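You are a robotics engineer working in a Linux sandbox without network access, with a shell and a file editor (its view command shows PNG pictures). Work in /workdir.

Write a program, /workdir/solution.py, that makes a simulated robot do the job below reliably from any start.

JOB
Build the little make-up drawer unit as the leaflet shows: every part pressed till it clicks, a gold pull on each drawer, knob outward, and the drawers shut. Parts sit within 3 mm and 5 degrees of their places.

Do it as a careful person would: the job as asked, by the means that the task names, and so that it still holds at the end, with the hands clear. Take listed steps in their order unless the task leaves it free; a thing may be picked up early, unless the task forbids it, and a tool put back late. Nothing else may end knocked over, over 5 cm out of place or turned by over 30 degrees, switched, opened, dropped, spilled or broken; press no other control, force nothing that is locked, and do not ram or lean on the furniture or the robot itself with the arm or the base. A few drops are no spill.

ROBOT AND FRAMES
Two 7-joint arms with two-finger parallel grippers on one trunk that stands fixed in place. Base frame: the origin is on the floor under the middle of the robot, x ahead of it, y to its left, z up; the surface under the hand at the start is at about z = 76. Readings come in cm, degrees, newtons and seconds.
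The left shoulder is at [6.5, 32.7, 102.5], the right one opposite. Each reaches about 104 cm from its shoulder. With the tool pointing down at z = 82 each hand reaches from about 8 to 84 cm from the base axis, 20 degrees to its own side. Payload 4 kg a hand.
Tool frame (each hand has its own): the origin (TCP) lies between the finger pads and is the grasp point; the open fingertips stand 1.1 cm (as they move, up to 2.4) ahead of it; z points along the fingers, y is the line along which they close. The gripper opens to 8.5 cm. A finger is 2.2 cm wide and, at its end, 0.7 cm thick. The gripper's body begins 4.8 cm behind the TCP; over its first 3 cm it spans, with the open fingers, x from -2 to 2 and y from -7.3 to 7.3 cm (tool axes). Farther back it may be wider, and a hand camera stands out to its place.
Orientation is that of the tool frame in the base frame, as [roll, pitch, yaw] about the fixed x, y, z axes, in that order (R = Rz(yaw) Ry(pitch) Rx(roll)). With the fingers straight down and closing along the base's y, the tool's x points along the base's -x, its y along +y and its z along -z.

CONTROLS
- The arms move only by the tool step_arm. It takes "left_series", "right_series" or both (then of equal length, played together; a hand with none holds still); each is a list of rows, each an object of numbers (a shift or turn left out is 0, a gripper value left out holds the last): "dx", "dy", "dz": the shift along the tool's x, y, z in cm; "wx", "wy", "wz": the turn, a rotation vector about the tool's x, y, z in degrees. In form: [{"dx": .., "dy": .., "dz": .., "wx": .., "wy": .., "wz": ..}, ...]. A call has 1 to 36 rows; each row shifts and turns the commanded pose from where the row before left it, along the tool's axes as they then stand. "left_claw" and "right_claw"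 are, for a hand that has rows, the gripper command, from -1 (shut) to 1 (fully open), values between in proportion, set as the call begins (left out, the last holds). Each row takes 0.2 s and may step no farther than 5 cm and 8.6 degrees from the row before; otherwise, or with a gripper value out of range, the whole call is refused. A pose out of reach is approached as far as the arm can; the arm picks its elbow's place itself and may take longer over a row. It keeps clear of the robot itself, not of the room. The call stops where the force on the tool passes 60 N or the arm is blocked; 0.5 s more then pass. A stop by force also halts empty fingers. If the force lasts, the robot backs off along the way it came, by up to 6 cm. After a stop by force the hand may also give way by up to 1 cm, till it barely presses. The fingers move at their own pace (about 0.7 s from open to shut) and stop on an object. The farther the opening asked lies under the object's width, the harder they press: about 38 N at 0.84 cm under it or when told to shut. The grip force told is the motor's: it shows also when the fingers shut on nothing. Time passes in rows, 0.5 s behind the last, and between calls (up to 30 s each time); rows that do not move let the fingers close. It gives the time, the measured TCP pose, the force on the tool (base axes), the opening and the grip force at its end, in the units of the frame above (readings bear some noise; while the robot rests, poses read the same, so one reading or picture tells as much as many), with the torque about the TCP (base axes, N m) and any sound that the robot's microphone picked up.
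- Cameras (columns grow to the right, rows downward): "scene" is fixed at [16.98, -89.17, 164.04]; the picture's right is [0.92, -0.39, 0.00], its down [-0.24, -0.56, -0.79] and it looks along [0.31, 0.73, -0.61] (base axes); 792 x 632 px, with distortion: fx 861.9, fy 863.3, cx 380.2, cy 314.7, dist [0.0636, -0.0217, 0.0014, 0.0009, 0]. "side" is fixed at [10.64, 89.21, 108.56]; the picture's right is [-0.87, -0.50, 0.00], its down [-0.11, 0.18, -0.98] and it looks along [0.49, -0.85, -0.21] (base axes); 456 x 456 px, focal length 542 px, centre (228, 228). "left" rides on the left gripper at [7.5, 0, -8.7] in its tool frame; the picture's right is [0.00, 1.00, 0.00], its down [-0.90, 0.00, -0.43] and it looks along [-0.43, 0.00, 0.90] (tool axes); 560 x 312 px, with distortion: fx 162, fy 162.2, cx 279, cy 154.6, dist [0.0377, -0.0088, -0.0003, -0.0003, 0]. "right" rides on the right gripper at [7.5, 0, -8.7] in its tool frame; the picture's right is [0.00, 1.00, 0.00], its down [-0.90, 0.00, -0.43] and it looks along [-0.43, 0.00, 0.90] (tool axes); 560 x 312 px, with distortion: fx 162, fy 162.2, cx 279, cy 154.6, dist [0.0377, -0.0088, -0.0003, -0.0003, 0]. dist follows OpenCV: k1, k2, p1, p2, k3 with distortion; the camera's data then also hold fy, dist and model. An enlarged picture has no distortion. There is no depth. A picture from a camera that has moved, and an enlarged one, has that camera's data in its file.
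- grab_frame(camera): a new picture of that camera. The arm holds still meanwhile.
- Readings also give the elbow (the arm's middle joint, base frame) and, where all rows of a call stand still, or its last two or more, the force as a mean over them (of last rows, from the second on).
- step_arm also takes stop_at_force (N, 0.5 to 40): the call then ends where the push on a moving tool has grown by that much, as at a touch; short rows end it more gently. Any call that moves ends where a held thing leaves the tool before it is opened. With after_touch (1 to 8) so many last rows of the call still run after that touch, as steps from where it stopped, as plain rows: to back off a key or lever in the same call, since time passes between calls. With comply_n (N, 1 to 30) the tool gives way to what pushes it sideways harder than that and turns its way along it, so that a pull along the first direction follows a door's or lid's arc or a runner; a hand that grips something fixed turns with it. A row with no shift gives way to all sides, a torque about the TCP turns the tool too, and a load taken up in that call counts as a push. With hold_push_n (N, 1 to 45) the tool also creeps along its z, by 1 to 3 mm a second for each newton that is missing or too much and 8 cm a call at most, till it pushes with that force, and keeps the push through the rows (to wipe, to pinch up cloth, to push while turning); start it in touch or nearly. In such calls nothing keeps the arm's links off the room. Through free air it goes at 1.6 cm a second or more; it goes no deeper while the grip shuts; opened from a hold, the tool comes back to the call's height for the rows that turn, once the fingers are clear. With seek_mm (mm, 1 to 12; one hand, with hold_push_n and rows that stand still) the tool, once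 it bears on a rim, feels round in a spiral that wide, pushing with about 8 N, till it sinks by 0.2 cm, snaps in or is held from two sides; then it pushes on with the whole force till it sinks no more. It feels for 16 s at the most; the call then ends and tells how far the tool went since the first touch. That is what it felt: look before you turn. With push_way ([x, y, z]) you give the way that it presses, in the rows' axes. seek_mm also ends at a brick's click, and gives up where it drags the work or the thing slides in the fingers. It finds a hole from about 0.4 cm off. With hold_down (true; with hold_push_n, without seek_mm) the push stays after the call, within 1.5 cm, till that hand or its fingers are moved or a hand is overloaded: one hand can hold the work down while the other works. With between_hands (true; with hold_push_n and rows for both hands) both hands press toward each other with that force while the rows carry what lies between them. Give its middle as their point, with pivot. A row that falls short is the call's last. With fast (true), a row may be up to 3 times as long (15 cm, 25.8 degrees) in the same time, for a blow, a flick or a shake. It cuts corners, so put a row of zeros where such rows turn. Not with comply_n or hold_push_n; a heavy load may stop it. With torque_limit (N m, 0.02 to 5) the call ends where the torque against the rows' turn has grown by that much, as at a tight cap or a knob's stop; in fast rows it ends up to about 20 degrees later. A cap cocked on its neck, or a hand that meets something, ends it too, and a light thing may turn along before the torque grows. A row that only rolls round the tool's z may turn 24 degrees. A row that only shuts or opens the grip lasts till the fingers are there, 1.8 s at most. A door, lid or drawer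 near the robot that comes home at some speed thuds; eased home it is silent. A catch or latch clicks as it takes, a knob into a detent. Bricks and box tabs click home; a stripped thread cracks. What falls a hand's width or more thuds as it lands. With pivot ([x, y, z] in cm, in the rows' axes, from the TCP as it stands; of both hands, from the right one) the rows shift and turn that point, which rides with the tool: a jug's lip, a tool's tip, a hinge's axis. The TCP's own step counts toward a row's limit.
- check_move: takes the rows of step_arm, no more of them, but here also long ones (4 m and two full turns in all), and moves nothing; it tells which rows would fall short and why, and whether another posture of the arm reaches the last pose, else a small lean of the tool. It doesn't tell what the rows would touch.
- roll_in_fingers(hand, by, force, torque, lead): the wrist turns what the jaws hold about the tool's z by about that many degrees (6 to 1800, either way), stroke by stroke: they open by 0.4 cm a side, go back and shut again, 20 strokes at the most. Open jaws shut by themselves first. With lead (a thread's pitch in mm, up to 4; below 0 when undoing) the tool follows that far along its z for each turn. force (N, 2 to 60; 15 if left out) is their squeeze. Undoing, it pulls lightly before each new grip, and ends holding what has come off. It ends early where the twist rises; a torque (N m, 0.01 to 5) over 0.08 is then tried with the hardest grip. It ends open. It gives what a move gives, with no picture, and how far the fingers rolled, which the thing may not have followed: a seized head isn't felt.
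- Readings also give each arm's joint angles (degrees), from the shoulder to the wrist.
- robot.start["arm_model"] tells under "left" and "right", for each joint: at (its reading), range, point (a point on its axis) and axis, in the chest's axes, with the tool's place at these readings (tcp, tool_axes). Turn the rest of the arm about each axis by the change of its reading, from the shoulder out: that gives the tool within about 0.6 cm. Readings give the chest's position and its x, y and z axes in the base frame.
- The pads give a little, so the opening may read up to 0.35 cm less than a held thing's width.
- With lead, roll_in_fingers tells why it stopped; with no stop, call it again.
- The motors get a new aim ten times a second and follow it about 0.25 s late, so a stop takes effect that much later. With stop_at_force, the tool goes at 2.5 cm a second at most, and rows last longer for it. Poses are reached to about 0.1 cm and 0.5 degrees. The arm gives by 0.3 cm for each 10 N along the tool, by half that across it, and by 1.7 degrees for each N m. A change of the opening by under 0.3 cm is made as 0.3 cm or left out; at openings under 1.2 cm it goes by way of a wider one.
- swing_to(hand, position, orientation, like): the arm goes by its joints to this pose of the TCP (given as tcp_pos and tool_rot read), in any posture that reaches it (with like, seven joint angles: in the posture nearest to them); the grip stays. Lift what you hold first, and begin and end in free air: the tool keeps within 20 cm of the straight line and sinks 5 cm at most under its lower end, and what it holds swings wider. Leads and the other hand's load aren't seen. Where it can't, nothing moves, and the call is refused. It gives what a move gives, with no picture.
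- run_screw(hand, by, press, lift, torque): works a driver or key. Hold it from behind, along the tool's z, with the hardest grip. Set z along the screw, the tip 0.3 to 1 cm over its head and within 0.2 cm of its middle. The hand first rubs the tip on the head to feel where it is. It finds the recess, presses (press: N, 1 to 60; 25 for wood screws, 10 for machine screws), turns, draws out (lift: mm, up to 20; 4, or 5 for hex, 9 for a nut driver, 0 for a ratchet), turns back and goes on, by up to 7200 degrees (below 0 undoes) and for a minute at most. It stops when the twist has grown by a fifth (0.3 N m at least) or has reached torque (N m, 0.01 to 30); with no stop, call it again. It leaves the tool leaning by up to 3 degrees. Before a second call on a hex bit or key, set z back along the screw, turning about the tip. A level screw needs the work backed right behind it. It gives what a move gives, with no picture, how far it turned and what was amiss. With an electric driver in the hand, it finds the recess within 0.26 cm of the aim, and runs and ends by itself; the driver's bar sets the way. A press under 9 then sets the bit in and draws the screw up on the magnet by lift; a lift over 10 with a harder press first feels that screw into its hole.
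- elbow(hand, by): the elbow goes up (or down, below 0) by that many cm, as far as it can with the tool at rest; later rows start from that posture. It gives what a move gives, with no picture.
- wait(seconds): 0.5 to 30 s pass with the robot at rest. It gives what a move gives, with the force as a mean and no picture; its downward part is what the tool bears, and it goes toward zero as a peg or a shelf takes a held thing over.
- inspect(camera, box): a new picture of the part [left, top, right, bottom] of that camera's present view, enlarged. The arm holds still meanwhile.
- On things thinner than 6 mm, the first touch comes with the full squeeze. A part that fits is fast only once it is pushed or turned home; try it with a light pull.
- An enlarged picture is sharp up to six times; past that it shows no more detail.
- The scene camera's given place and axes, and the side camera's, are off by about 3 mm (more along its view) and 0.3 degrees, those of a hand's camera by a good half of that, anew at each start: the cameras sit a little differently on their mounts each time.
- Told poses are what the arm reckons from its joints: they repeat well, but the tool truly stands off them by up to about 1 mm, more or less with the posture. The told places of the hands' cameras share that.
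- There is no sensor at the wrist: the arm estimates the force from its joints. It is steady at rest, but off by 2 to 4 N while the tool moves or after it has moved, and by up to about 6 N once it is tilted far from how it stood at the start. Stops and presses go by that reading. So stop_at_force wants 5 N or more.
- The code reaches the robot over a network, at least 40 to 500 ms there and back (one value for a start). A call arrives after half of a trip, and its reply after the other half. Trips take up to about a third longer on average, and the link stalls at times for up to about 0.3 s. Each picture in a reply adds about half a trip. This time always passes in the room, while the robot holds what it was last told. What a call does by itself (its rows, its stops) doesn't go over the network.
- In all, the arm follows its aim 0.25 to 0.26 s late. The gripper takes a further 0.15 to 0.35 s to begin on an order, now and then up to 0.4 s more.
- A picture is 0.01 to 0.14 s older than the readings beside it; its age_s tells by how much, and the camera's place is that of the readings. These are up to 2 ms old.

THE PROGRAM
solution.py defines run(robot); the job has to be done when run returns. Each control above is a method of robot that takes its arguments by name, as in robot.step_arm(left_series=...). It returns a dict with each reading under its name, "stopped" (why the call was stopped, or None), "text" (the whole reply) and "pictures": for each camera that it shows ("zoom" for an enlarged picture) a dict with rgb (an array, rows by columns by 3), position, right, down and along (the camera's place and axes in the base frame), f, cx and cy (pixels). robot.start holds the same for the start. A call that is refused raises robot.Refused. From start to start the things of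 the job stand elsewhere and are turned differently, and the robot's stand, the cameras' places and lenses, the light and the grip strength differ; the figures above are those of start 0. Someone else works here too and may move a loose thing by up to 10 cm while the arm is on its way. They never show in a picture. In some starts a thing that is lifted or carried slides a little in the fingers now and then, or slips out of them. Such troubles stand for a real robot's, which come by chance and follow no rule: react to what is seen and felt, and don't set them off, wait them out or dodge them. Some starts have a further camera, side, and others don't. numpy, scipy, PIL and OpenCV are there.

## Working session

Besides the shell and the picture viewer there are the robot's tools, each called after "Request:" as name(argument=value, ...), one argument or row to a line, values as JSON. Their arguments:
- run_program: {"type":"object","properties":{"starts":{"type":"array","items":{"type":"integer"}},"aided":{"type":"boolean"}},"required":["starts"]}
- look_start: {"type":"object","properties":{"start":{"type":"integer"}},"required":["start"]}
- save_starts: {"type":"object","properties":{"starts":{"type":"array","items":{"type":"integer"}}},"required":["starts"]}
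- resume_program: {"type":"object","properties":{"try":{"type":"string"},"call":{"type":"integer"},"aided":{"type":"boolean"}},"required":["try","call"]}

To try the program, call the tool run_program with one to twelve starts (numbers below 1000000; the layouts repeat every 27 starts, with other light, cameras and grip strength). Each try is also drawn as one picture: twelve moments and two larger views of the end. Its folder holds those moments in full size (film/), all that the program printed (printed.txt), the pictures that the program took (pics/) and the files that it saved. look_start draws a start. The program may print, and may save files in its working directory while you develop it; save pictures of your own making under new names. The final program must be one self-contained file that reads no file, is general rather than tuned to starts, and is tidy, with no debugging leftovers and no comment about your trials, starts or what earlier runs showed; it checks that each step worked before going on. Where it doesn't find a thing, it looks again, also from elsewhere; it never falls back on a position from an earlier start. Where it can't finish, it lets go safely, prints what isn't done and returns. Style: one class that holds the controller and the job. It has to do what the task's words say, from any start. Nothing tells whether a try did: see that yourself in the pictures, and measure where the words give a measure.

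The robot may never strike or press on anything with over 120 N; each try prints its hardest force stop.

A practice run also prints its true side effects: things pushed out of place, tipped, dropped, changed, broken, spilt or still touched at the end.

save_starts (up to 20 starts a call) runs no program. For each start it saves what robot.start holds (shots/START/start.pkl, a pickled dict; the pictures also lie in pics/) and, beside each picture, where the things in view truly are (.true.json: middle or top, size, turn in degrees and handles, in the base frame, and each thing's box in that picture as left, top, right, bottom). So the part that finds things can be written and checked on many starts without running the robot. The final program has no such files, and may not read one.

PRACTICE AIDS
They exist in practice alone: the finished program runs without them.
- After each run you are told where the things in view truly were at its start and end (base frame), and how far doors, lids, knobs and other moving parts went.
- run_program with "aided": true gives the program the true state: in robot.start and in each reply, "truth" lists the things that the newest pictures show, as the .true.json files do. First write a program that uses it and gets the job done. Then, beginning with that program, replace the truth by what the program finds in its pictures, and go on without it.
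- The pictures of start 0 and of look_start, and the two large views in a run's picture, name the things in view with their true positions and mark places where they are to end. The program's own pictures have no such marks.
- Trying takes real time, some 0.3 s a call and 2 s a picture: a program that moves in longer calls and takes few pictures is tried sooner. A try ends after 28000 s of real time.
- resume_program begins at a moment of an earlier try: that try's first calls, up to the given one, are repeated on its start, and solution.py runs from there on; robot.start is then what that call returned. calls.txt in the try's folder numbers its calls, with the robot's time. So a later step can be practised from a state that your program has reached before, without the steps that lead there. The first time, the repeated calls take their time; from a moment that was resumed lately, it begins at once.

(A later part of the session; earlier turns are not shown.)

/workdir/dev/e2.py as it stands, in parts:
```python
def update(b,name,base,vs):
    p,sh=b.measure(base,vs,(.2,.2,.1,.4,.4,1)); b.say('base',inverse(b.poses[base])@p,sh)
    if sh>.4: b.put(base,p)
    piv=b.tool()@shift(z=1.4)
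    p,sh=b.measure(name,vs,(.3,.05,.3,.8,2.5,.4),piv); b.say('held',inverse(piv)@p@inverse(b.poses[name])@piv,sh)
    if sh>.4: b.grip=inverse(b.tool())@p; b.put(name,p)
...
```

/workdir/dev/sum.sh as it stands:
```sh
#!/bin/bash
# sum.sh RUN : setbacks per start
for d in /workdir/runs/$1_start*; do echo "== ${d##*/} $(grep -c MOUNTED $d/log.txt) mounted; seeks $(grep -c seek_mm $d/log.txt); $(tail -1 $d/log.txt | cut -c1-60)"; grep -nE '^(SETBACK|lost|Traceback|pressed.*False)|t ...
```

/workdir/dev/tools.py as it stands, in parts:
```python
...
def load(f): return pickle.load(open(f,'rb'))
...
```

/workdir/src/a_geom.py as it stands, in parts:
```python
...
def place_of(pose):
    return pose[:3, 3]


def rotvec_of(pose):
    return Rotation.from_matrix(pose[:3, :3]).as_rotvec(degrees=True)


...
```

Request:
run_program(
  starts=[157,158,159,160,161,162,163,164,165,166,167,168],
  aided=true,
)

```text
start 157: the program ran to its end; ended at 1512 s after 976 calls; force stops 0; side effects: none; picture: runs/040_start157/film.png
truly, at the start (base frame, cm): pink drawer middle [60.1, 10.5, 78.4], turned -90.0 degrees; pink drawer middle [72.9, 10.5, 78.4], turned -90.0 degrees; pink drawer middle [71.9, 26.9, 78.4], turned 157.0 degrees; ribbed side panel middle [72.7, -37.4, 83.0], turned -90.0 degrees; ribbed side panel middle [72.7, -42.9, 83.0], turned -90.0 degrees; plain back panel middle [74.3, -26.5, 83.0], turned -90.0 degrees; cream top tray middle [62.2, -25.4, 79.5], turned 67.0 degrees; divider middle [60.3, -40.5, 78.6], turned -90.0 degrees; gold drawer pull middle [61.4, 1.0, 77.7], turned 30.0 degrees; gold drawer pull middle [61.9, 26.5, 77.7], turned 0.0 degrees; gold drawer pull middle [61.7, -7.7, 77.7], turned -44.0 degrees
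truly, at the end (base frame, cm): pink drawer middle [72.3, -6.5, 83.5], turned -89.0 degrees; pink drawer middle [72.3, -6.4, 80.0], turned -89.0 degrees; pink drawer middle [72.3, -6.5, 87.0], turned -89.0 degrees; ribbed side panel middle [72.1, -0.7, 83.6], turned -89.0 degrees; ribbed side panel middle [72.2, -12.2, 83.6], turned -89.0 degrees; plain back panel middle [77.3, -6.4, 83.6], turned -89.0 degrees; cream top tray middle [72.7, -6.5, 91.3], turned -89.0 degrees; divider middle [72.7, -6.5, 91.8], turned -89.0 degrees; gold drawer pull middle [67.1, -6.6, 84.2], turned -90.0 degrees; gold drawer pull middle [67.1, -6.5, 80.7], turned -89.0 degrees; gold drawer pull middle [67.2, -6.6, 87.7], turned -89.0 degrees

start 158: the program ran to its end; ended at 945 s after 653 calls; force stops 0; side effects: none; picture: runs/040_start158/film.png
truly, at the start (base frame, cm): pink drawer middle [55.1, 10.5, 78.4], turned -90.0 degrees; pink drawer middle [67.9, 10.5, 78.4], turned -90.0 degrees; pink drawer middle [62.7, 28.9, 78.4], turned 81.0 degrees; ribbed side panel middle [67.7, -37.4, 83.0], turned -90.0 degrees; ribbed side panel middle [67.7, -42.9, 83.0], turned -90.0 degrees; plain back panel middle [69.3, -26.5, 83.0], turned -90.0 degrees; cream top tray middle [57.4, -25.0, 79.5], turned -54.0 degrees; divider middle [55.3, -40.5, 78.6], turned -90.0 degrees; gold drawer pull middle [56.4, 19.4, 77.7], turned 63.0 degrees; gold drawer pull middle [57.4, -8.2, 77.7], turned 32.0 degrees; gold drawer pull middle [50.0, -4.0, 77.7], turned -106.0 degrees; drawer kit board middle [61.5, -7.0, 77.2], turned -90.0 degrees; cream plinth middle [67.6, -7.0, 77.7], turned -90.0 degrees; drawer kit leaflet middle [84.3, -7.0, 89.3], turned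 -90.0 degrees
truly, at the end (base frame, cm): pink drawer middle [67.3, -6.6, 80.0], turned -90.0 degrees; pink drawer middle [67.2, -6.5, 83.5], turned -90.0 degrees; pink drawer middle [67.3, -6.6, 87.0], turned -90.0 degrees; ribbed side panel middle [67.0, -0.8, 83.6], turned -90.0 degrees; ribbed side panel middle [67.1, -12.3, 83.6], turned -90.0 degrees; plain back panel middle [72.2, -6.6, 83.6], turned -90.0 degrees; cream top tray middle [67.7, -6.6, 91.3], turned -90.0 degrees; divider middle [67.7, -6.6, 91.8], turned -90.0 degrees; gold drawer pull middle [62.1, -6.7, 87.7], turned -90.0 degrees; gold drawer pull middle [62.1, -6.6, 80.7], turned -90.0 degrees; gold drawer pull middle [62.1, -6.6, 84.2], turned -90.0 degrees

start 159: the program ran to its end; ended at 973 s after 668 calls; force stops 0; side effects: none; picture: runs/040_start159/film.png
truly, at the start (base frame, cm): pink drawer middle [47.6, 0.4, 78.4], turned -10.0 degrees; pink drawer middle [61.6, 11.9, 78.4], turned -87.0 degrees; pink drawer middle [63.9, 33.0, 78.4], turned -108.0 degrees; ribbed side panel middle [62.7, -37.4, 83.0], turned -90.0 degrees; ribbed side panel middle [62.7, -42.9, 83.0], turned -90.0 degrees; plain back panel middle [64.3, -26.5, 83.0], turned -90.0 degrees; cream top tray middle [53.9, -21.2, 79.5], turned -2.0 degrees; divider middle [50.3, -40.5, 78.6], turned -90.0 degrees; gold drawer pull middle [45.3, 31.7, 77.7], turned 135.0 degrees; gold drawer pull middle [42.2, 16.7, 77.1], turned -82.0 degrees; gold drawer pull middle [48.1, -11.9, 77.7], turned 30.0 degrees; drawer kit board middle [56.5, -7.0, 77.2], turned -90.0 degrees; cream plinth middle [62.6, -7.0, 77.7], turned -90.0 degrees; drawer kit leaflet middle [79.3,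 -7.0, 89.3], turned -90.0 degrees
truly, at the end (base frame, cm): pink drawer middle [62.1, -6.7, 80.0], turned -89.0 degrees; pink drawer middle [62.1, -6.7, 83.5], turned -89.0 degrees; pink drawer middle [62.1, -6.7, 87.0], turned -89.0 degrees; ribbed side panel middle [61.8, -0.9, 83.6], turned -88.0 degrees; ribbed side panel middle [62.1, -12.4, 83.6], turned -88.0 degrees; plain back panel middle [67.1, -6.5, 83.6], turned -89.0 degrees; cream top tray middle [62.5, -6.7, 91.3], turned -88.0 degrees; divider middle [62.5, -6.7, 91.8], turned -89.0 degrees; gold drawer pull middle [56.9, -6.8, 80.7], turned -88.0 degrees; gold drawer pull middle [56.9, -6.9, 87.7], turned -88.0 degrees; gold drawer pull middle [56.9, -6.8, 84.2], turned -89.0 degrees

start 160: the program ran to its end; ended at 922 s after 597 calls; force stops 0; side effects: none; picture: runs/040_start160/film.png
truly, at the start (base frame, cm): pink drawer middle [52.4, -6.7, 78.4], turned 174.0 degrees; pink drawer middle [67.9, 5.5, 78.4], turned -90.0 degrees; pink drawer middle [69.1, 25.0, 78.4], turned 24.0 degrees; ribbed side panel middle [67.7, -42.4, 83.0], turned -90.0 degrees; ribbed side panel middle [67.7, -47.9, 83.0], turned -90.0 degrees; plain back panel middle [69.3, -31.5, 83.0], turned -90.0 degrees; cream top tray middle [56.1, -31.5, 79.5], turned -90.0 degrees; divider middle [55.3, -45.5, 78.6], turned -90.0 degrees; gold drawer pull middle [54.8, 3.6, 77.7], turned -144.0 degrees; gold drawer pull middle [69.0, 13.7, 77.7], turned 178.0 degrees; gold drawer pull middle [52.8, 25.9, 77.7], turned 175.0 degrees; drawer kit board middle [61.5, -12.0, 77.2], turned -90.0 degrees; cream plinth middle [67.6, -12.0, 77.7], turned -90.0 degrees; drawer kit leaflet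 middle [84.3, -12.0, 89.3], turned -90.0 degrees
truly, at the end (base frame, cm): pink drawer middle [67.2, -11.5, 80.0], turned -89.0 degrees; pink drawer middle [67.2, -11.6, 83.5], turned -89.0 degrees; pink drawer middle [67.2, -11.4, 87.0], turned -89.0 degrees; ribbed side panel middle [66.9, -5.8, 83.6], turned -89.0 degrees; ribbed side panel middle [67.1, -17.3, 83.6], turned -89.0 degrees; plain back panel middle [72.2, -11.4, 83.6], turned -89.0 degrees; cream top tray middle [67.6, -11.5, 91.3], turned -89.0 degrees; divider middle [67.6, -11.5, 91.8], turned -89.0 degrees; gold drawer pull middle [62.1, -11.7, 84.2], turned -88.0 degrees; gold drawer pull middle [62.1, -11.5, 87.7], turned -89.0 degrees; gold drawer pull middle [62.1, -11.6, 80.7], turned -89.0 degrees

start 161: the program ran to its end; ended at 842 s after 582 calls; force stops 0; side effects: none; picture: runs/040_start161/film.png
truly, at the start (base frame, cm): pink drawer middle [60.1, 15.5, 78.4], turned -90.0 degrees; pink drawer middle [72.9, 15.5, 78.4], turned -90.0 degrees; pink drawer middle [68.4, 31.0, 78.4], turned -72.0 degrees; ribbed side panel middle [72.7, -32.4, 83.0], turned -90.0 degrees; ribbed side panel middle [72.7, -37.9, 83.0], turned -90.0 degrees; plain back panel middle [74.3, -21.5, 83.0], turned -90.0 degrees; cream top tray middle [61.9, -17.4, 79.5], turned -170.0 degrees; divider middle [60.3, -35.5, 78.6], turned -90.0 degrees; gold drawer pull middle [63.3, 5.1, 77.7], turned 130.0 degrees; gold drawer pull middle [55.5, 7.2, 77.7], turned -71.0 degrees; gold drawer pull middle [52.9, 36.3, 77.2], turned -87.0 degrees; drawer kit board middle [66.5, -2.0, 77.2], turned -90.0 degrees; cream plinth middle [72.6, -2.0, 77.7], turned -90.0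 degrees
truly, at the end (base frame, cm): pink drawer middle [72.3, -1.7, 87.0], turned -90.0 degrees; pink drawer middle [72.3, -1.7, 83.5], turned -90.0 degrees; pink drawer middle [72.3, -1.8, 80.0], turned -89.0 degrees; ribbed side panel middle [72.1, 4.1, 83.6], turned -90.0 degrees; ribbed side panel middle [72.2, -7.4, 83.6], turned -89.0 degrees; plain back panel middle [77.3, -1.6, 83.6], turned -90.0 degrees; cream top tray middle [72.7, -1.7, 91.3], turned -90.0 degrees; divider middle [72.7, -1.7, 91.8], turned -89.0 degrees; gold drawer pull middle [67.2, -1.8, 80.7], turned -89.0 degrees; gold drawer pull middle [67.2, -1.7, 84.2], turned -90.0 degrees; gold drawer pull middle [67.2, -1.7, 87.7], turned -90.0 degrees

start 162: the program ran to its end; ended at 1011 s after 676 calls; force stops 0; side effects: none; picture: runs/040_start162/film.png
truly, at the start (base frame, cm): pink drawer middle [55.1, 25.5, 78.4], turned -90.0 degrees; pink drawer middle [67.9, 25.5, 78.4], turned -90.0 degrees; pink drawer middle [64.8, 41.0, 78.4], turned 30.0 degrees; ribbed side panel middle [67.7, -22.4, 83.0], turned -90.0 degrees; ribbed side panel middle [67.7, -27.9, 83.0], turned -90.0 degrees; plain back panel middle [69.3, -11.5, 83.0], turned -90.0 degrees; cream top tray middle [56.1, -11.5, 79.5], turned -90.0 degrees; divider middle [55.3, -25.5, 78.6], turned -90.0 degrees; gold drawer pull middle [50.3, 40.0, 77.7], turned 37.0 degrees; gold drawer pull middle [58.6, 14.6, 77.7], turned -105.0 degrees; gold drawer pull middle [54.5, 39.0, 77.7], turned 76.0 degrees; drawer kit board middle [61.5, 8.0, 77.2], turned -90.0 degrees; cream plinth middle [67.6, 8.0, 77.7], turned -90.0 degrees; drawer kit leaflet middle [84.3, 8.0, 89.3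], turned -90.0 degrees
truly, at the end (base frame, cm): pink drawer middle [67.1, 8.3, 80.0], turned -90.0 degrees; pink drawer middle [67.2, 8.3, 83.5], turned -90.0 degrees; pink drawer middle [67.1, 8.4, 87.0], turned -90.0 degrees; ribbed side panel middle [66.9, 14.0, 83.6], turned -90.0 degrees; ribbed side panel middle [67.0, 2.5, 83.6], turned -90.0 degrees; plain back panel middle [72.1, 8.3, 83.6], turned -90.0 degrees; cream top tray middle [67.6, 8.3, 91.3], turned -90.0 degrees; divider middle [67.6, 8.3, 91.8], turned -90.0 degrees; gold drawer pull middle [62.0, 8.4, 87.7], turned -90.0 degrees; gold drawer pull middle [61.9, 8.3, 80.7], turned -90.0 degrees; gold drawer pull middle [62.0, 8.3, 84.2], turned -90.0 degrees

start 163: the program ran to its end; ended at 1035 s after 580 calls; force stops 0; side effects: none; picture: runs/040_start163/film.png
truly, at the start (base frame, cm): pink drawer middle [53.0, 8.9, 78.4], turned -3.0 degrees; pink drawer middle [67.9, 20.5, 78.4], turned -90.0 degrees; pink drawer middle [69.2, 39.3, 78.4], turned -89.0 degrees; ribbed side panel middle [67.7, -27.4, 83.0], turned -90.0 degrees; ribbed side panel middle [67.7, -32.9, 83.0], turned -90.0 degrees; plain back panel middle [69.3, -16.5, 83.0], turned -90.0 degrees; cream top tray middle [57.1, -15.7, 79.5], turned 74.0 degrees; divider middle [55.3, -30.5, 78.6], turned -90.0 degrees; gold drawer pull middle [58.2, 37.9, 77.7], turned 61.0 degrees; gold drawer pull middle [51.8, 34.5, 77.7], turned -136.0 degrees; gold drawer pull middle [48.2, 19.8, 77.4], turned -127.0 degrees; drawer kit board middle [61.5, 3.0, 77.2], turned -90.0 degrees; cream plinth middle [67.6, 3.0, 77.7], turned -90.0 degrees; drawer kit leaflet middle [84.3, 3.0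, 89.3], turned -90.0 degrees
truly, at the end (base frame, cm): pink drawer middle [67.1, 3.5, 80.0], turned -89.0 degrees; pink drawer middle [67.1, 3.5, 83.5], turned -89.0 degrees; pink drawer middle [67.1, 3.4, 87.0], turned -89.0 degrees; ribbed side panel middle [66.8, 9.2, 83.6], turned -89.0 degrees; ribbed side panel middle [67.0, -2.3, 83.6], turned -89.0 degrees; plain back panel middle [72.0, 3.5, 83.6], turned -89.0 degrees; cream top tray middle [67.5, 3.5, 91.3], turned -89.0 degrees; divider middle [67.5, 3.5, 91.8], turned -89.0 degrees; gold drawer pull middle [61.9, 3.3, 87.7], turned -89.0 degrees; gold drawer pull middle [61.9, 3.4, 84.2], turned -89.0 degrees; gold drawer pull middle [61.9, 3.5, 80.7], turned -89.0 degrees

start 164: the program ran to its end; ended at 996 s after 674 calls; force stops 0; side effects: none; picture: runs/040_start164/film.png
truly, at the start (base frame, cm): pink drawer middle [60.1, 10.5, 78.4], turned -90.0 degrees; pink drawer middle [72.9, 10.5, 78.4], turned -90.0 degrees; pink drawer middle [69.4, 28.0, 78.4], turned -118.0 degrees; ribbed side panel middle [72.7, -37.4, 83.0], turned -90.0 degrees; ribbed side panel middle [72.7, -42.9, 83.0], turned -90.0 degrees; plain back panel middle [74.3, -26.5, 83.0], turned -90.0 degrees; cream top tray middle [61.1, -26.5, 79.5], turned -90.0 degrees; divider middle [60.3, -40.5, 78.6], turned -90.0 degrees; gold drawer pull middle [55.2, 31.1, 77.7], turned 12.0 degrees; gold drawer pull middle [63.8, -2.2, 77.7], turned 68.0 degrees; gold drawer pull middle [57.3, -1.7, 77.7], turned 136.0 degrees; drawer kit board middle [66.5, -7.0, 77.2], turned -90.0 degrees; cream plinth middle [72.6, -7.0, 77.7], turned -90.0 degrees
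truly, at the end (base frame, cm): pink drawer middle [72.3, -6.6, 83.5], turned -90.0 degrees; pink drawer middle [72.3, -6.6, 80.0], turned -90.0 degrees; pink drawer middle [72.3, -6.6, 87.0], turned -90.0 degrees; ribbed side panel middle [72.1, -0.8, 83.6], turned -90.0 degrees; ribbed side panel middle [72.2, -12.3, 83.6], turned -90.0 degrees; plain back panel middle [77.3, -6.5, 83.6], turned -90.0 degrees; cream top tray middle [72.7, -6.6, 91.3], turned -90.0 degrees; divider middle [72.7, -6.6, 91.8], turned -90.0 degrees; gold drawer pull middle [67.2, -6.7, 87.7], turned -89.0 degrees; gold drawer pull middle [67.2, -6.7, 84.2], turned -89.0 degrees; gold drawer pull middle [67.2, -6.6, 80.7], turned -89.0 degrees

start 165: the program ran to its end; ended at 803 s after 593 calls; force stops 0; side effects: none; picture: runs/040_start165/film.png
truly, at the start (base frame, cm): pink drawer middle [59.4, 15.1, 78.4], turned 21.0 degrees; pink drawer middle [72.9, 10.5, 78.4], turned -90.0 degrees; pink drawer middle [73.4, 33.3, 78.4], turned -67.0 degrees; ribbed side panel middle [72.7, -37.4, 83.0], turned -90.0 degrees; ribbed side panel middle [72.7, -42.9, 83.0], turned -90.0 degrees; plain back panel middle [74.3, -26.5, 83.0], turned -90.0 degrees; cream top tray middle [62.8, -25.5, 79.5], turned 163.0 degrees; divider middle [60.3, -40.5, 78.6], turned -90.0 degrees; gold drawer pull middle [62.7, 30.7, 77.7], turned -113.0 degrees; gold drawer pull middle [64.5, 3.2, 77.7], turned 48.0 degrees; gold drawer pull middle [53.4, -2.1, 77.4], turned -131.0 degrees; drawer kit board middle [66.5, -7.0, 77.2], turned -90.0 degrees; cream plinth middle [72.6, -7.0, 77.7], turned -90.0 degrees
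truly, at the end (base frame, cm): pink drawer middle [72.3, -6.8, 87.0], turned -89.0 degrees; pink drawer middle [72.3, -6.9, 83.5], turned -89.0 degrees; pink drawer middle [72.3, -6.8, 80.0], turned -89.0 degrees; ribbed side panel middle [72.0, -1.1, 83.6], turned -89.0 degrees; ribbed side panel middle [72.2, -12.6, 83.6], turned -89.0 degrees; plain back panel middle [77.2, -6.7, 83.6], turned -89.0 degrees; cream top tray middle [72.7, -6.8, 91.3], turned -89.0 degrees; divider middle [72.7, -6.8, 91.8], turned -89.0 degrees; gold drawer pull middle [67.1, -6.9, 84.2], turned -89.0 degrees; gold drawer pull middle [67.1, -6.9, 87.7], turned -89.0 degrees; gold drawer pull middle [67.1, -6.9, 80.7], turned -89.0 degrees

start 166: the program ran to its end; ended at 1787 s after 1257 calls; force stops 0; side effects: none; picture: runs/040_start166/film.png
truly, at the start (base frame, cm): pink drawer middle [48.9, 5.8, 78.4], turned -20.0 degrees; pink drawer middle [62.9, 15.5, 78.4], turned -90.0 degrees; pink drawer middle [61.1, 37.0, 78.4], turned -55.0 degrees; ribbed side panel middle [62.7, -32.4, 83.0], turned -90.0 degrees; ribbed side panel middle [62.7, -37.9, 83.0], turned -90.0 degrees; plain back panel middle [64.3, -21.5, 83.0], turned -90.0 degrees; cream top tray middle [48.6, -19.5, 79.5], turned -73.0 degrees; divider middle [50.3, -35.5, 78.6], turned -90.0 degrees; gold drawer pull middle [45.6, 34.5, 77.7], turned 28.0 degrees; gold drawer pull middle [47.5, 26.9, 77.7], turned -14.0 degrees; gold drawer pull middle [64.3, 25.4, 77.7], turned -88.0 degrees; drawer kit board middle [56.5, -2.0, 77.2], turned -90.0 degrees; cream plinth middle [62.6, -2.0, 77.7], turned -90.0 degrees; drawer kit leaflet middle [79.3, -2.0, 89.3], turned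 -90.0 degrees
truly, at the end (base frame, cm): pink drawer middle [63.4, -0.4, 80.0], turned -94.0 degrees; pink drawer middle [63.4, -0.3, 83.5], turned -94.0 degrees; pink drawer middle [63.4, -0.3, 87.0], turned -94.0 degrees; ribbed side panel middle [63.6, 5.4, 83.6], turned 86.0 degrees; ribbed side panel middle [62.8, -6.1, 83.6], turned -94.0 degrees; plain back panel middle [68.3, -0.7, 83.6], turned -94.0 degrees; cream top tray middle [63.8, -0.4, 91.3], turned -94.0 degrees; divider middle [63.8, -0.4, 91.8], turned -94.0 degrees; gold drawer pull middle [58.2, 0.1, 87.7], turned -94.0 degrees; gold drawer pull middle [58.2, 0.1, 84.2], turned -94.0 degrees; gold drawer pull middle [58.2, 0.0, 80.7], turned -94.0 degrees

start 167: the program ran to its end; ended at 996 s after 603 calls; force stops 0; side effects: none; picture: runs/040_start167/film.png
truly, at the start (base frame, cm): pink drawer middle [56.6, 6.3, 78.4], turned 83.0 degrees; pink drawer middle [70.4, 13.9, 78.4], turned 11.0 degrees; pink drawer middle [69.8, 36.2, 78.4], turned 114.0 degrees; ribbed side panel middle [72.7, -32.4, 83.0], turned -90.0 degrees; ribbed side panel middle [72.7, -37.9, 83.0], turned -90.0 degrees; plain back panel middle [74.3, -21.5, 83.0], turned -90.0 degrees; cream top tray middle [60.9, -18.0, 79.5], turned 81.0 degrees; divider middle [60.3, -35.5, 78.6], turned -90.0 degrees; gold drawer pull middle [55.0, 30.1, 77.7], turned 104.0 degrees; gold drawer pull middle [61.2, 15.7, 77.7], turned -15.0 degrees; gold drawer pull middle [52.7, 37.1, 77.2], turned 103.0 degrees; drawer kit board middle [66.5, -2.0, 77.2], turned -90.0 degrees; cream plinth middle [72.6, -2.0, 77.7], turned -90.0 degrees
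truly, at the end (base frame, cm): pink drawer middle [72.3, -1.8, 80.0], turned -88.0 degrees; pink drawer middle [72.3, -1.9, 83.5], turned -88.0 degrees; pink drawer middle [72.3, -1.8, 87.0], turned -88.0 degrees; ribbed side panel middle [72.0, 3.9, 83.6], turned -88.0 degrees; ribbed side panel middle [72.3, -7.6, 83.6], turned -88.0 degrees; plain back panel middle [77.3, -1.7, 83.6], turned -88.0 degrees; cream top tray middle [72.7, -1.8, 91.3], turned -88.0 degrees; divider middle [72.7, -1.8, 91.8], turned -88.0 degrees; gold drawer pull middle [67.1, -2.0, 84.2], turned -89.0 degrees; gold drawer pull middle [67.1, -1.9, 80.7], turned -88.0 degrees; gold drawer pull middle [67.1, -2.0, 87.7], turned -88.0 degrees

start 168: the program ran to its end; ended at 1059 s after 681 calls; force stops 0; side effects: none; picture: runs/040_start168/film.png
truly, at the start (base frame, cm): pink drawer middle [49.2, 24.1, 78.4], turned -2.0 degrees; pink drawer middle [62.9, 15.5, 78.4], turned -90.0 degrees; pink drawer middle [62.7, 37.1, 78.4], turned 13.0 degrees; ribbed side panel middle [62.7, -32.4, 83.0], turned -90.0 degrees; ribbed side panel middle [62.7, -37.9, 83.0], turned -90.0 degrees; plain back panel middle [64.3, -21.5, 83.0], turned -90.0 degrees; cream top tray middle [53.6, -21.6, 79.5], turned -109.0 degrees; divider middle [50.3, -35.5, 78.6], turned -90.0 degrees; gold drawer pull middle [52.2, 5.3, 77.7], turned -45.0 degrees; gold drawer pull middle [61.2, 27.5, 77.7], turned -77.0 degrees; gold drawer pull middle [52.3, 0.7, 77.7], turned 64.0 degrees; drawer kit board middle [56.5, -2.0, 77.2], turned -90.0 degrees; cream plinth middle [62.6, -2.0, 77.7], turned -90.0 degrees; drawer kit leaflet middle [79.3, -2.0, 89.3], turned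 -90.0 degrees
truly, at the end (base frame, cm): pink drawer middle [62.2, -1.7, 83.5], turned -90.0 degrees; pink drawer middle [62.2, -1.6, 80.0], turned -90.0 degrees; pink drawer middle [62.2, -1.7, 87.0], turned -90.0 degrees; ribbed side panel middle [61.9, 4.1, 83.6], turned -89.0 degrees; ribbed side panel middle [62.1, -7.4, 83.6], turned -89.0 degrees; plain back panel middle [67.2, -1.6, 83.6], turned -90.0 degrees; cream top tray middle [62.6, -1.6, 91.3], turned -89.0 degrees; divider middle [62.6, -1.6, 91.8], turned -89.0 degrees; gold drawer pull middle [57.0, -1.7, 87.7], turned -89.0 degrees; gold drawer pull middle [57.0, -1.7, 84.2], turned -90.0 degrees; gold drawer pull middle [57.0, -1.7, 80.7], turned -90.0 degrees
```

```bash
cd /workdir && cp dev/final_v3.py solution.py; bash dev/sum.sh 040 100 | grep -v 'left the tool'
```

```text
== 040_start157 8 mounted; seeks 2; DONE 147.38
269:SETBACK the pull slipped out of the fingers
310:SETBACK the pull slipped out of the fingers
510:pressed [-3.5  1.2 24.5] False
519:pressed [-4.2  1.9 28.4] False
524:SETBACK a pull does not click that way up
585:pressed [-4.7  1.9 24.2] False
594:pressed [-4.8  2.4 29.9] False
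599:SETBACK a pull does not click that way up
778:SETBACK the pull slipped out of the fingers
820:SETBACK the pull slipped out of the fingers
847:SETBACK the fingers missed the pull
== 040_start158 8 mounted; seeks 2; DONE 104.83
183:SETBACK the back slipped out of the fingers
295:SETBACK the pull slipped out of the fingers
== 040_start159 8 mounted; seeks 0; DONE 82.25
553:SETBACK the pull is not where it was
555:SETBACK the pull slipped out of the fingers
== 040_start160 8 mounted; seeks 1; DONE 59.94
== 040_start161 8 mounted; seeks 1; DONE 62.04
== 040_start162 8 mounted; seeks 1; DONE 68.48
317:SETBACK the fingers missed the pull
769:pressed [-0.7  2.9 10.4] False
== 040_start163 8 mounted; seeks 0; DONE 61.57
== 040_start164 8 mounted; seeks 1; DONE 80.87
== 040_start165 8 mounted; seeks 1; DONE 62.68
== 040_start166 8 mounted; seeks 1; DONE 84.99
132:pressed [-0.1 -2.1 37.4] False
150:pressed [-2.2 -2.5 23.5] False
192:pressed [-1.9 -3.4 44.2] False
210:pressed [-3.  -2.4 43.9] False
253:pressed [-3.3 -2.7 26.5] False
266:pressed [-3.2 -2.8 51.9] False
309:pressed [-2.1 -1.5 40.1] False
322:pressed [-3.8 -2.9 48. ] False
364:pressed [-2.8 -1.3 43.9] False
377:pressed [-3.6 -2.9 49.8] False
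382:SETBACK the side does not go into its seat
383:SETBACK the side cannot be handed over
485:pressed [-2.4 -3.2 30.2] False
526:pressed [-2.9 -2.2 44. ] False
539:pressed [-2.8 -3.9 49.2] False
579:pressed [-0.1 -2.8 43.3] False
597:pressed [-2.8 -3.  30.2] False
635:pressed [-7.2 -3.  44. ] False
653:pressed [-3.5 -3.5 29.6] False
692:pressed [-4.  -3.6 42.2] False
710:pressed [-3.2 -2.7 27.5] False
715:SETBACK the side does not go into its seat
896:SETBACK the side does not go into its seat
1510:pressed [-2.4  0.4 11.1] False
== 040_start167 8 mounted; seeks 2; DONE 63.84
== 040_start168 8 mounted; seeks 1; DONE 82.01
384:SETBACK the drawer slipped out of the fingers
411:SETBACK the drawer is not where it was
```

```bash
cd /workdir && d=runs/040_start166; grep -nE '^(cal|board|PLAN side|measure (side|plinth)|follow|pressed|SETBACK|MOUNTED side)' $d/log.txt | sed -n '1,48p' | cut -c1-150; sed -n '104,135p' $d/log.txt | grep -v ' view ' | sed -E 's/ q=.*\]//' | cut -c1-150
```

```text
10:cal left [-0.13 -0.02  0.1 ] 0.9540637
18:cal right [-0.11  0.14 -0.13] 0.95154166
28:board [56.65 -1.77 77.16 -0.   -0.    0.16] 0.5225952
85:PLAN side 1 right 0.56 0.9 [   0.     -0.     12.59 -180.      0.      0.  ]
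89:measure side 1 1 [-0.33 -0.25  0.   -1.    0.26 -0.4 ] 0.86239433
96:measure plinth 2 [-0.2  -0.14  0.08  0.02  0.53 -0.26] 0.44059882
98:measure plinth 1 [ 0.14  0.13  0.04 -0.1  -0.03  0.11] 0.28770417
99:measure side 1 1 [-0.1  -0.01  0.57 -0.15 -0.28  0.13] 0.89247197
103:measure plinth 2 [ 0.01 -0.01  0.05  0.04  0.38  0.04] 0.44307405
105:measure plinth 1 [ 0.    0.05 -0.12 -0.06  0.06  0.07] 0.2947552
106:measure side 1 1 [ 0.   -0.    0.01 -0.08  0.3   0.04] 0.86349696
116:follow [-0.03  0.03 -0.06  0.12  0.01  0.16] [-0.1 -0.1  0. ]
118:follow [-0.01 -0.    0.   -0.09  0.08  0.22] [-0.4 -0.1  0.1]
132:pressed [-0.1 -2.1 37.4] False
150:pressed [-2.2 -2.5 23.5] False
157:measure plinth 2 [-0.01  0.37 -0.   -0.02  0.32  0.33] 0.551115
159:measure plinth 1 [ 0.06  0.03 -0.03 -0.02  0.06  0.06] 0.36846662
160:measure side 1 1 [ 1.25  0.   -0.19 -0.2   1.33 -0.07] 0.4452555
164:measure plinth 2 [-0.04 -0.01 -0.07 -0.01 -0.01  0.12] 0.6094855
166:measure plinth 1 [ 0.16 -0.02 -0.07 -0.1   0.14  0.1 ] 0.29482934
167:measure side 1 1 [ 0.37 -0.    0.05 -0.04 -0.07 -0.08] 0.7064318
177:follow [-0.    0.05  0.02  0.03 -0.08  0.08] [0.5 0.7 0.3]
179:follow [-0.09  0.    0.05 -0.    0.08 -0.25] [-0.2  0.3 -0.9]
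192:pressed [-1.9 -3.4 44.2] False
210:pressed [-3.  -2.4 43.9] False
217:measure plinth 2 [-0.17  0.13 -0.05  0.22  0.21  2.73] 0.6081919
219:measure plinth 1 [ 0.2   0.14 -0.09 -0.05  0.03 -0.01] 0.38008794
220:measure side 1 1 [ 0.7  -0.02 -0.24  0.01 -4.27 -0.17] 0.62646747
224:measure plinth 2 [-0.01 -0.06 -0.08  0.13 -0.07 -0.18] 0.58326876
226:measure plinth 1 [ 0.33  0.27  0.07 -0.14  0.   -0.04] 0.27890104
227:measure side 1 1 [ 0.13 -0.02  0.04 -0.1   0.26 -0.01] 0.61269766
237:follow [-0.02  0.05 -0.04  0.12  0.08 -0.09] [ 0.1 -0.2  0.1]
239:follow [-0.04 -0.06  0.03 -0.2  -0.05  0.05] [ 0.7 -0.6 -0.3]
253:pressed [-3.3 -2.7 26.5] False
266:pressed [-3.2 -2.8 51.9] False
273:measure plinth 2 [ 0.11  0.1  -0.04  0.15 -0.04 -0.23] 0.619616
275:measure plinth 1 [ 0.28  0.16 -0.18 -0.01  0.04  0.02] 0.33548504
276:measure side 1 1 [ 0.33 -0.02 -1.13  0.1   6.42 -0.11] 0.6470225
280:measure plinth 2 [ 0.01  0.    0.02  0.01  0.03 -0.26] 0.54421866
282:measure plinth 1 [ 0.34  0.16 -0.17 -0.02  0.05  0.06] 0.23926216
283:measure side 1 1 [ 0.16  0.01 -0.09  0.22 -0.44 -0.08] 0.6055046
293:follow [0.01 0.07 0.01 0.   0.11 0.02] [-0.1  0.7 -0.5]
295:follow [-0.07  0.02  0.01  0.13  0.17 -0.05] [-0.2  0.2 -0.5]
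309:pressed [-2.1 -1.5 40.1] False
322:pressed [-3.8 -2.9 48. ] False
329:measure plinth 2 [ 0.11  0.12  0.01  0.11 -0.05 -0.27] 0.60378045
331:measure plinth 1 [ 0.29  0.16 -0.24 -0.01  0.07  0.07] 0.3253777
332:measure side 1 1 [ 0.3   0.01 -1.07  0.11  3.2  -0.05] 0.7047619
measure plinth 1 [ 0.    0.05 -0.12 -0.06  0.06  0.07] 0.2947552
measure side 1 1 [ 0.   -0.    0.01 -0.08  0.3   0.04] 0.86349696
  #85 r t=182.6 n=4  p=[59.58, 3.55, 93.21] r=[-179.1, -11.0, -0.1] F=[0.2, -0.5, -0.6] w=0.49  
creep [-0.04 -0.01 -0.14 -0.2   0.09 -0.06]
  #86 r t=183.7 n=2  p=[59.59, 3.54, 92.73] r=[-179.2, -10.9, -0.1] F=[1.1, 0.4, 0.3] w=0.49  
creep [ 0.04  0.03  0.04 -0.1  -0.01 -0.06]
  #87 r t=184.7 n=2  p=[59.74, 3.61, 92.48] r=[-179.2, -10.9, -0.1] F=[0.4, 0.1, 0.4] w=0.49  
creep [-0.08 -0.04  0.06 -0.1  -0.01 -0.06]
  #88 r t=185.8 n=2  p=[59.62, 3.64, 92.37] r=[-179.2, -11.0, -0.1] F=[0.2, -0.3, 0.6] w=0.49  
creep [ 0.02 -0.07 -0.05 -0.1   0.09 -0.06]
  #89 r t=187.4 n=5  p=[59.74, 3.6, 91.62] r=[-179.2, -10.9, 0.0] F=[-0.1, -0.1, 0.0] w=0.49  
follow [-0.03  0.03 -0.06  0.12  0.01  0.16] [-0.1 -0.1  0. ]
  #90 r t=191.3 n=16  p=[60.42, 3.62, 90.86] r=[-179.4, -6.7, 0.1] F=[-0.4, -0.1, 0.1] w=0.49  
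follow [-0.01 -0.    0.   -0.09  0.08  0.22] [-0.4 -0.1  0.1]
  #91 r t=192.5 n=3  p=[60.43, 3.63, 90.8] r=[-179.5, -6.8, 0.0] F=[0.5, -0.4, 4.2] w=0.49  
  #92 r t=193.7 n=3  p=[60.48, 3.66, 90.78] r=[-179.3, -6.6, 0.0] F=[-0.8, -0.1, 9.9] w=0.53  
  #93 r t=195.0 n=3  p=[60.52, 3.66, 90.76] r=[-179.2, -6.9, 0.0] F=[-1.1, -0.7, 14.7] w=0.53  
  #94 r t=196.2 n=3  p=[60.51, 3.69, 90.75] r=[-179.1, -7.2, -0.1] F=[-1.6, -0.8, 19.4] w=0.53  
  #95 r t=197.4 n=3  p=[60.51, 3.71, 90.74] r=[-179.0, -7.5, -0.1] F=[-2.9, -1.0, 25.2] w=0.53  
  #96 r t=198.7 n=3  p=[60.51, 3.75, 90.72] r=[-178.9, -7.9, -0.1] F=[-3.1, -1.5, 29.9] w=0.53  
  #97 r t=199.9 n=3  p=[60.51, 3.77, 90.7] r=[-178.8, -8.4, -0.2] F=[-3.2, -1.9, 35.3] w=0.53  
  #98 r t=201.2 n=3  p=[60.51, 3.74, 90.56] r=[-178.7, -8.8, -0.2] F=[-1.3, -2.2, 37.6] w=0.53  
  #99 r t=202.4 n=3  p=[60.54, 3.63, 90.07] r=[-178.7, -8.8, -0.2] F=[-1.8, -0.7, 38.4] w=0.53  
  #100 r t=203.7 n=3  p=[60.54, 3.61, 89.65] r=[-178.7, -8.9, -0.3] F=[0.1, -1.4, 38.5] w=0.53  
  #101 r t=204.9 n=3  p=[60.54, 3.57, 89.22] r=[-178.6, -8.9, -0.3] F=[-0.2, -2.3, 37.8] w=0.53  
  #102 r t=206.2 n=3  p=[60.56, 3.55, 88.75] r=[-178.5, -8.9, -0.3] F=[-0.5, -1.3, 37.5] w=0.49  
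  #103 r t=207.4 n=3  p=[60.55, 3.53, 88.33] r=[-178.4, -9.0, -0.3] F=[0.1, -1.9, 38.0] w=0.49  
pressed [-0.1 -2.1 37.4] False
  #104 r t=209.7 n=8  p=[60.52, 3.53, 88.35] r=[-178.5, -8.9, -0.2] F=[-0.2, 0.3, -0.5] w=0.49  
  #105 r t=211.5 n=4 {'right_claw': -0.6705882352941177} p=[60.52, 3.5, 88.38] r=[-178.5, -8.9, -0.2] F=[0.0, 0.4, 0.1] w=1.39  
  #106 r t=213.6 n=5 {'right_claw': -1.0} p=[60.52, 3.5, 88.38] r=[-178.5, -8.9, -0.2] F=[0.1, 0.3, 0.1] w=0.49  
```

```bash
cd /workdir && d=runs/040_start166; grep -nE '^(examined plinth|lost|SETBACK|PLAN side|MOUNTED side)' $d/log.txt | cut -c1-170; cat > /tmp/q.py <<'EOF'
import sys,glob,pickle,numpy as np
G={}
exec(''.join(open(f).read() for f in sorted(glob.glob('/workdir/src/[a-y]*.py'))),G); globals().update(G)
np.set_printoptions(precision=2,suppress=True,linewidth=200)
d=sys.argv[1]
for v in map(int,sys.argv[2:]):
    r=pickle.load(open(d+'/v%03d.pkl'%v,'rb'))
    P=r['poses'].get('plinth')
    print(v,r['hand'],r['load'],None if P is None else np.array([*place_of(P),*rotvec_of(P)]), [(t['name'][:8],t['centre'],t['yaw'],t.get('tilt')) for t in r['truth'] if 'plinth' in t['name'] or ('side' in t['name'] and t['centre'][1]>-20)])
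EOF
sed -n '92,106p' $d/log.txt | grep ' view '; grep -n ' view ' $d/log.txt | awk -F: '$1>150 && $1<230' | cut -c1-60 | head -8
```

```text
43:examined plinth [62.4  -2.   77.16  0.    0.    0.  ] [62.83 -1.86 77.11  0.45 -7.84 -0.03] 0.611381
85:PLAN side 1 right 0.56 0.9 [   0.     -0.     12.59 -180.      0.      0.  ]
382:SETBACK the side does not go into its seat
383:SETBACK the side cannot be handed over
406:PLAN side 1 left 4.14 0.55 [  -4.89   -0.      6.1  -127.28    0.   -127.28]
418:PLAN side 1 right -0.4 0.9 [  -0.36   -0.     12.54 -178.46    0.    -23.49]
715:SETBACK the side does not go into its seat
738:PLAN side 1 right 3.21 0.9 [ -2.52  -0.    12.51 177.27  -0.   -31.26]
749:PLAN side 1 left 6.86 0.9 [  0.98  -0.    12.18 166.3   -0.   -68.88]
896:SETBACK the side does not go into its seat
918:PLAN side 1 right 4.09 0.9 [  3.    -2.81   6.12   0.   127.28 127.28]
929:PLAN side 1 left -0.18 0.9 [ -1.5    0.    12.59   0.   180.     0.  ]
972:MOUNTED side 1 [ 0.49  0.04 -0.39 -0.28 -0.63 -0.13]
977:PLAN side 2 right 0.5 0.9 [   0.     -0.     12.59 -180.      0.      0.  ]
1019:MOUNTED side 2 [-0.07  0.06  0.09  0.16 -0.21  0.1 ]
  #78 view 31 r left side panel
  #79 view 32 r left side panel
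  #80 view 33 l left side panel
  #82 view 34 r left side panel
  #83 view 35 r left side panel
  #84 view 36 l left side panel
155:  #125 view 37 r left side panel
156:  #126 view 38 r left side panel
158:  #127 view 39 l left side panel
162:  #129 view 40 r left side panel
163:  #130 view 41 r left side panel
165:  #131 view 42 l left side panel
215:  #171 view 43 r left side panel
216:  #172 view 44 r left side panel
```

```bash
cd /workdir && cat > /tmp/e.py <<'EOF'
import re,glob,numpy as np
from scipy.spatial.transform import Rotation as R
rows={}
for f in sorted(glob.glob('/workdir/runs/0[34][0589]_*/log.txt')+glob.glob('/workdir/runs/040_*/log.txt')):
    for i,l in enumerate(open(f)):
        m=re.match(r'examined (plinth|drawer|tray) ?\d? \[([^]]*)\] \[([^]]*)\] ([\d.]+)',l)
        if m:
            p=np.array(m[3].split(),float); t=np.degrees(np.arccos(R.from_rotvec(p[3:],degrees=True).as_matrix()[2,2]))
            rows.setdefault(m[1],{})[(f[14:26],i)]=(t,float(m[4]),p[2])
for k,v in rows.items():
    a=np.array([x for x in v.values() if x[1]>0.53]); print(k,len(a),'tilt pct',np.percentile(a[:,0],[50,90,97,100]).round(1),'share',np.percentile(a[:,1],[3,10,50]).round(2))
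    print([(n,np.round(x,2).tolist()) for n,x in v.items() if x[0]>2 and x[1]>0.53])
EOF
python3 /tmp/e.py; sed -n '36,44p' runs/040_start166/log.txt | cut -c1-100; cat dev/back3.py | head -20
```

```text
plinth 44 tilt pct [0.4 0.8 1.  7.9] share [0.61 0.62 0.83]
[(('040_start166', 42), [7.85, 0.61, 77.11])]
drawer 114 tilt pct [0.6 1.  1.1 7.7] share [0.61 0.67 0.79]
[(('038_start138', 60), [7.75, 0.79, 76.78]), (('040_start165', 60), [7.0, 0.73, 76.7])]
tray 51 tilt pct [0.4 0.7 0.7 0.8] share [0.61 0.63 0.7 ]
[]
  #33 r t=69.7 n=10  p=[47.71, -32.76, 108.16] r=[-179.9, -14.9, 0.1] F=[1.1, -0.1, 0.1] w=0.0 q=[-1
  #34 view 13 r left side panel
  #35 r t=77.2 n=16 {'right_claw': -1.0} p=[32.76, -39.79, 106.15] r=[-172.7, 18.5, -68.6] F=[-0.1, 
  #36 l t=81.4 n=17  p=[50.41, -8.02, 98.88] r=[-180.0, -15.2, 0.0] F=[0.0, 1.6, 0.7] w=0.0 q=[28, 4
  #37 view 14 l left side panel
  #38 l t=84.2 n=8  p=[56.39, 3.99, 98.86] r=[-180.0, -15.2, 0.0] F=[-0.2, 0.1, 0.6] w=0.0 q=[10, 38
  #39 view 15 l left side panel
examined plinth [62.4  -2.   77.16  0.    0.    0.  ] [62.83 -1.86 77.11  0.45 -7.84 -0.03] 0.611381
  #40 l t=88.6 n=12  p=[49.02, 31.17, 98.92] r=[-179.9, -15.2, -0.1] F=[-0.7, 0.3, 0.2] w=0.0 q=[-41
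import sys; sys.path.insert(0,'/workdir/dev')
from tools import *
import glob,re,types,os,time,itertools
cv2.setNumThreads(1)
g=src(); globals().update({k:v for k,v in g.items() if k not in('project','draw','__name__','__builtins__')})
np.set_printoptions(precision=2,suppress=True,linewidth=200)
def getview(f):
    v=load(f); w=g['view_of'](dict(rgb=v['rgb'],position=v['eye'],right=v['axes'][0],down=v['axes'][1],along=v['axes'][2],f=v['f'],cx=v['centre'][0],cy=v['centre'][1]))
    return types.SimpleNamespace(**{**vars(w),**v})
ims=[]
for d in sys.argv[1:]:
    L=open(d+'/log.txt').read().split('\n'); i=[k for k,l in enumerate(L) if l.startswith(('DROP back','SETBACK the back slipped'))][0]
    if L[i].startswith('DROP'): drop=np.array(L[i].split('[')[1].split(']')[0].split(),float)+(0,5,0,0,0,0)
    else: drop=np.array(re.search(r'p=\[([^]]*)',L[i-1])[1].split(','),float)+(2,2,0)
    idx=[int(m[1]) for l in L[i:] if (m:=re.match(r'  #\d+ view (\d+)',l))][:4]
    V=[getview(f'{d}/v{k:03d}.pkl') for k in idx]
    B=DrawerUnitBuilder.__new__(DrawerUnitBuilder); B.poses=dict(V[-1].poses); B.fitted={}; B.load=None; B.hand='right'; B.awkward=[]
    B.parks={hand: B.poses['board'] @ shift(-24, 38 * side, 29) @ turn(x=-20 * side) @ turn(z=70 * side - 180) @ DOWN for hand, side in SIDES.items()}
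    tr=[(t['centre'],t['tilt']) for v in V for t in v.truth or [] if 'back' in t['name']]
    t=time.time()
```

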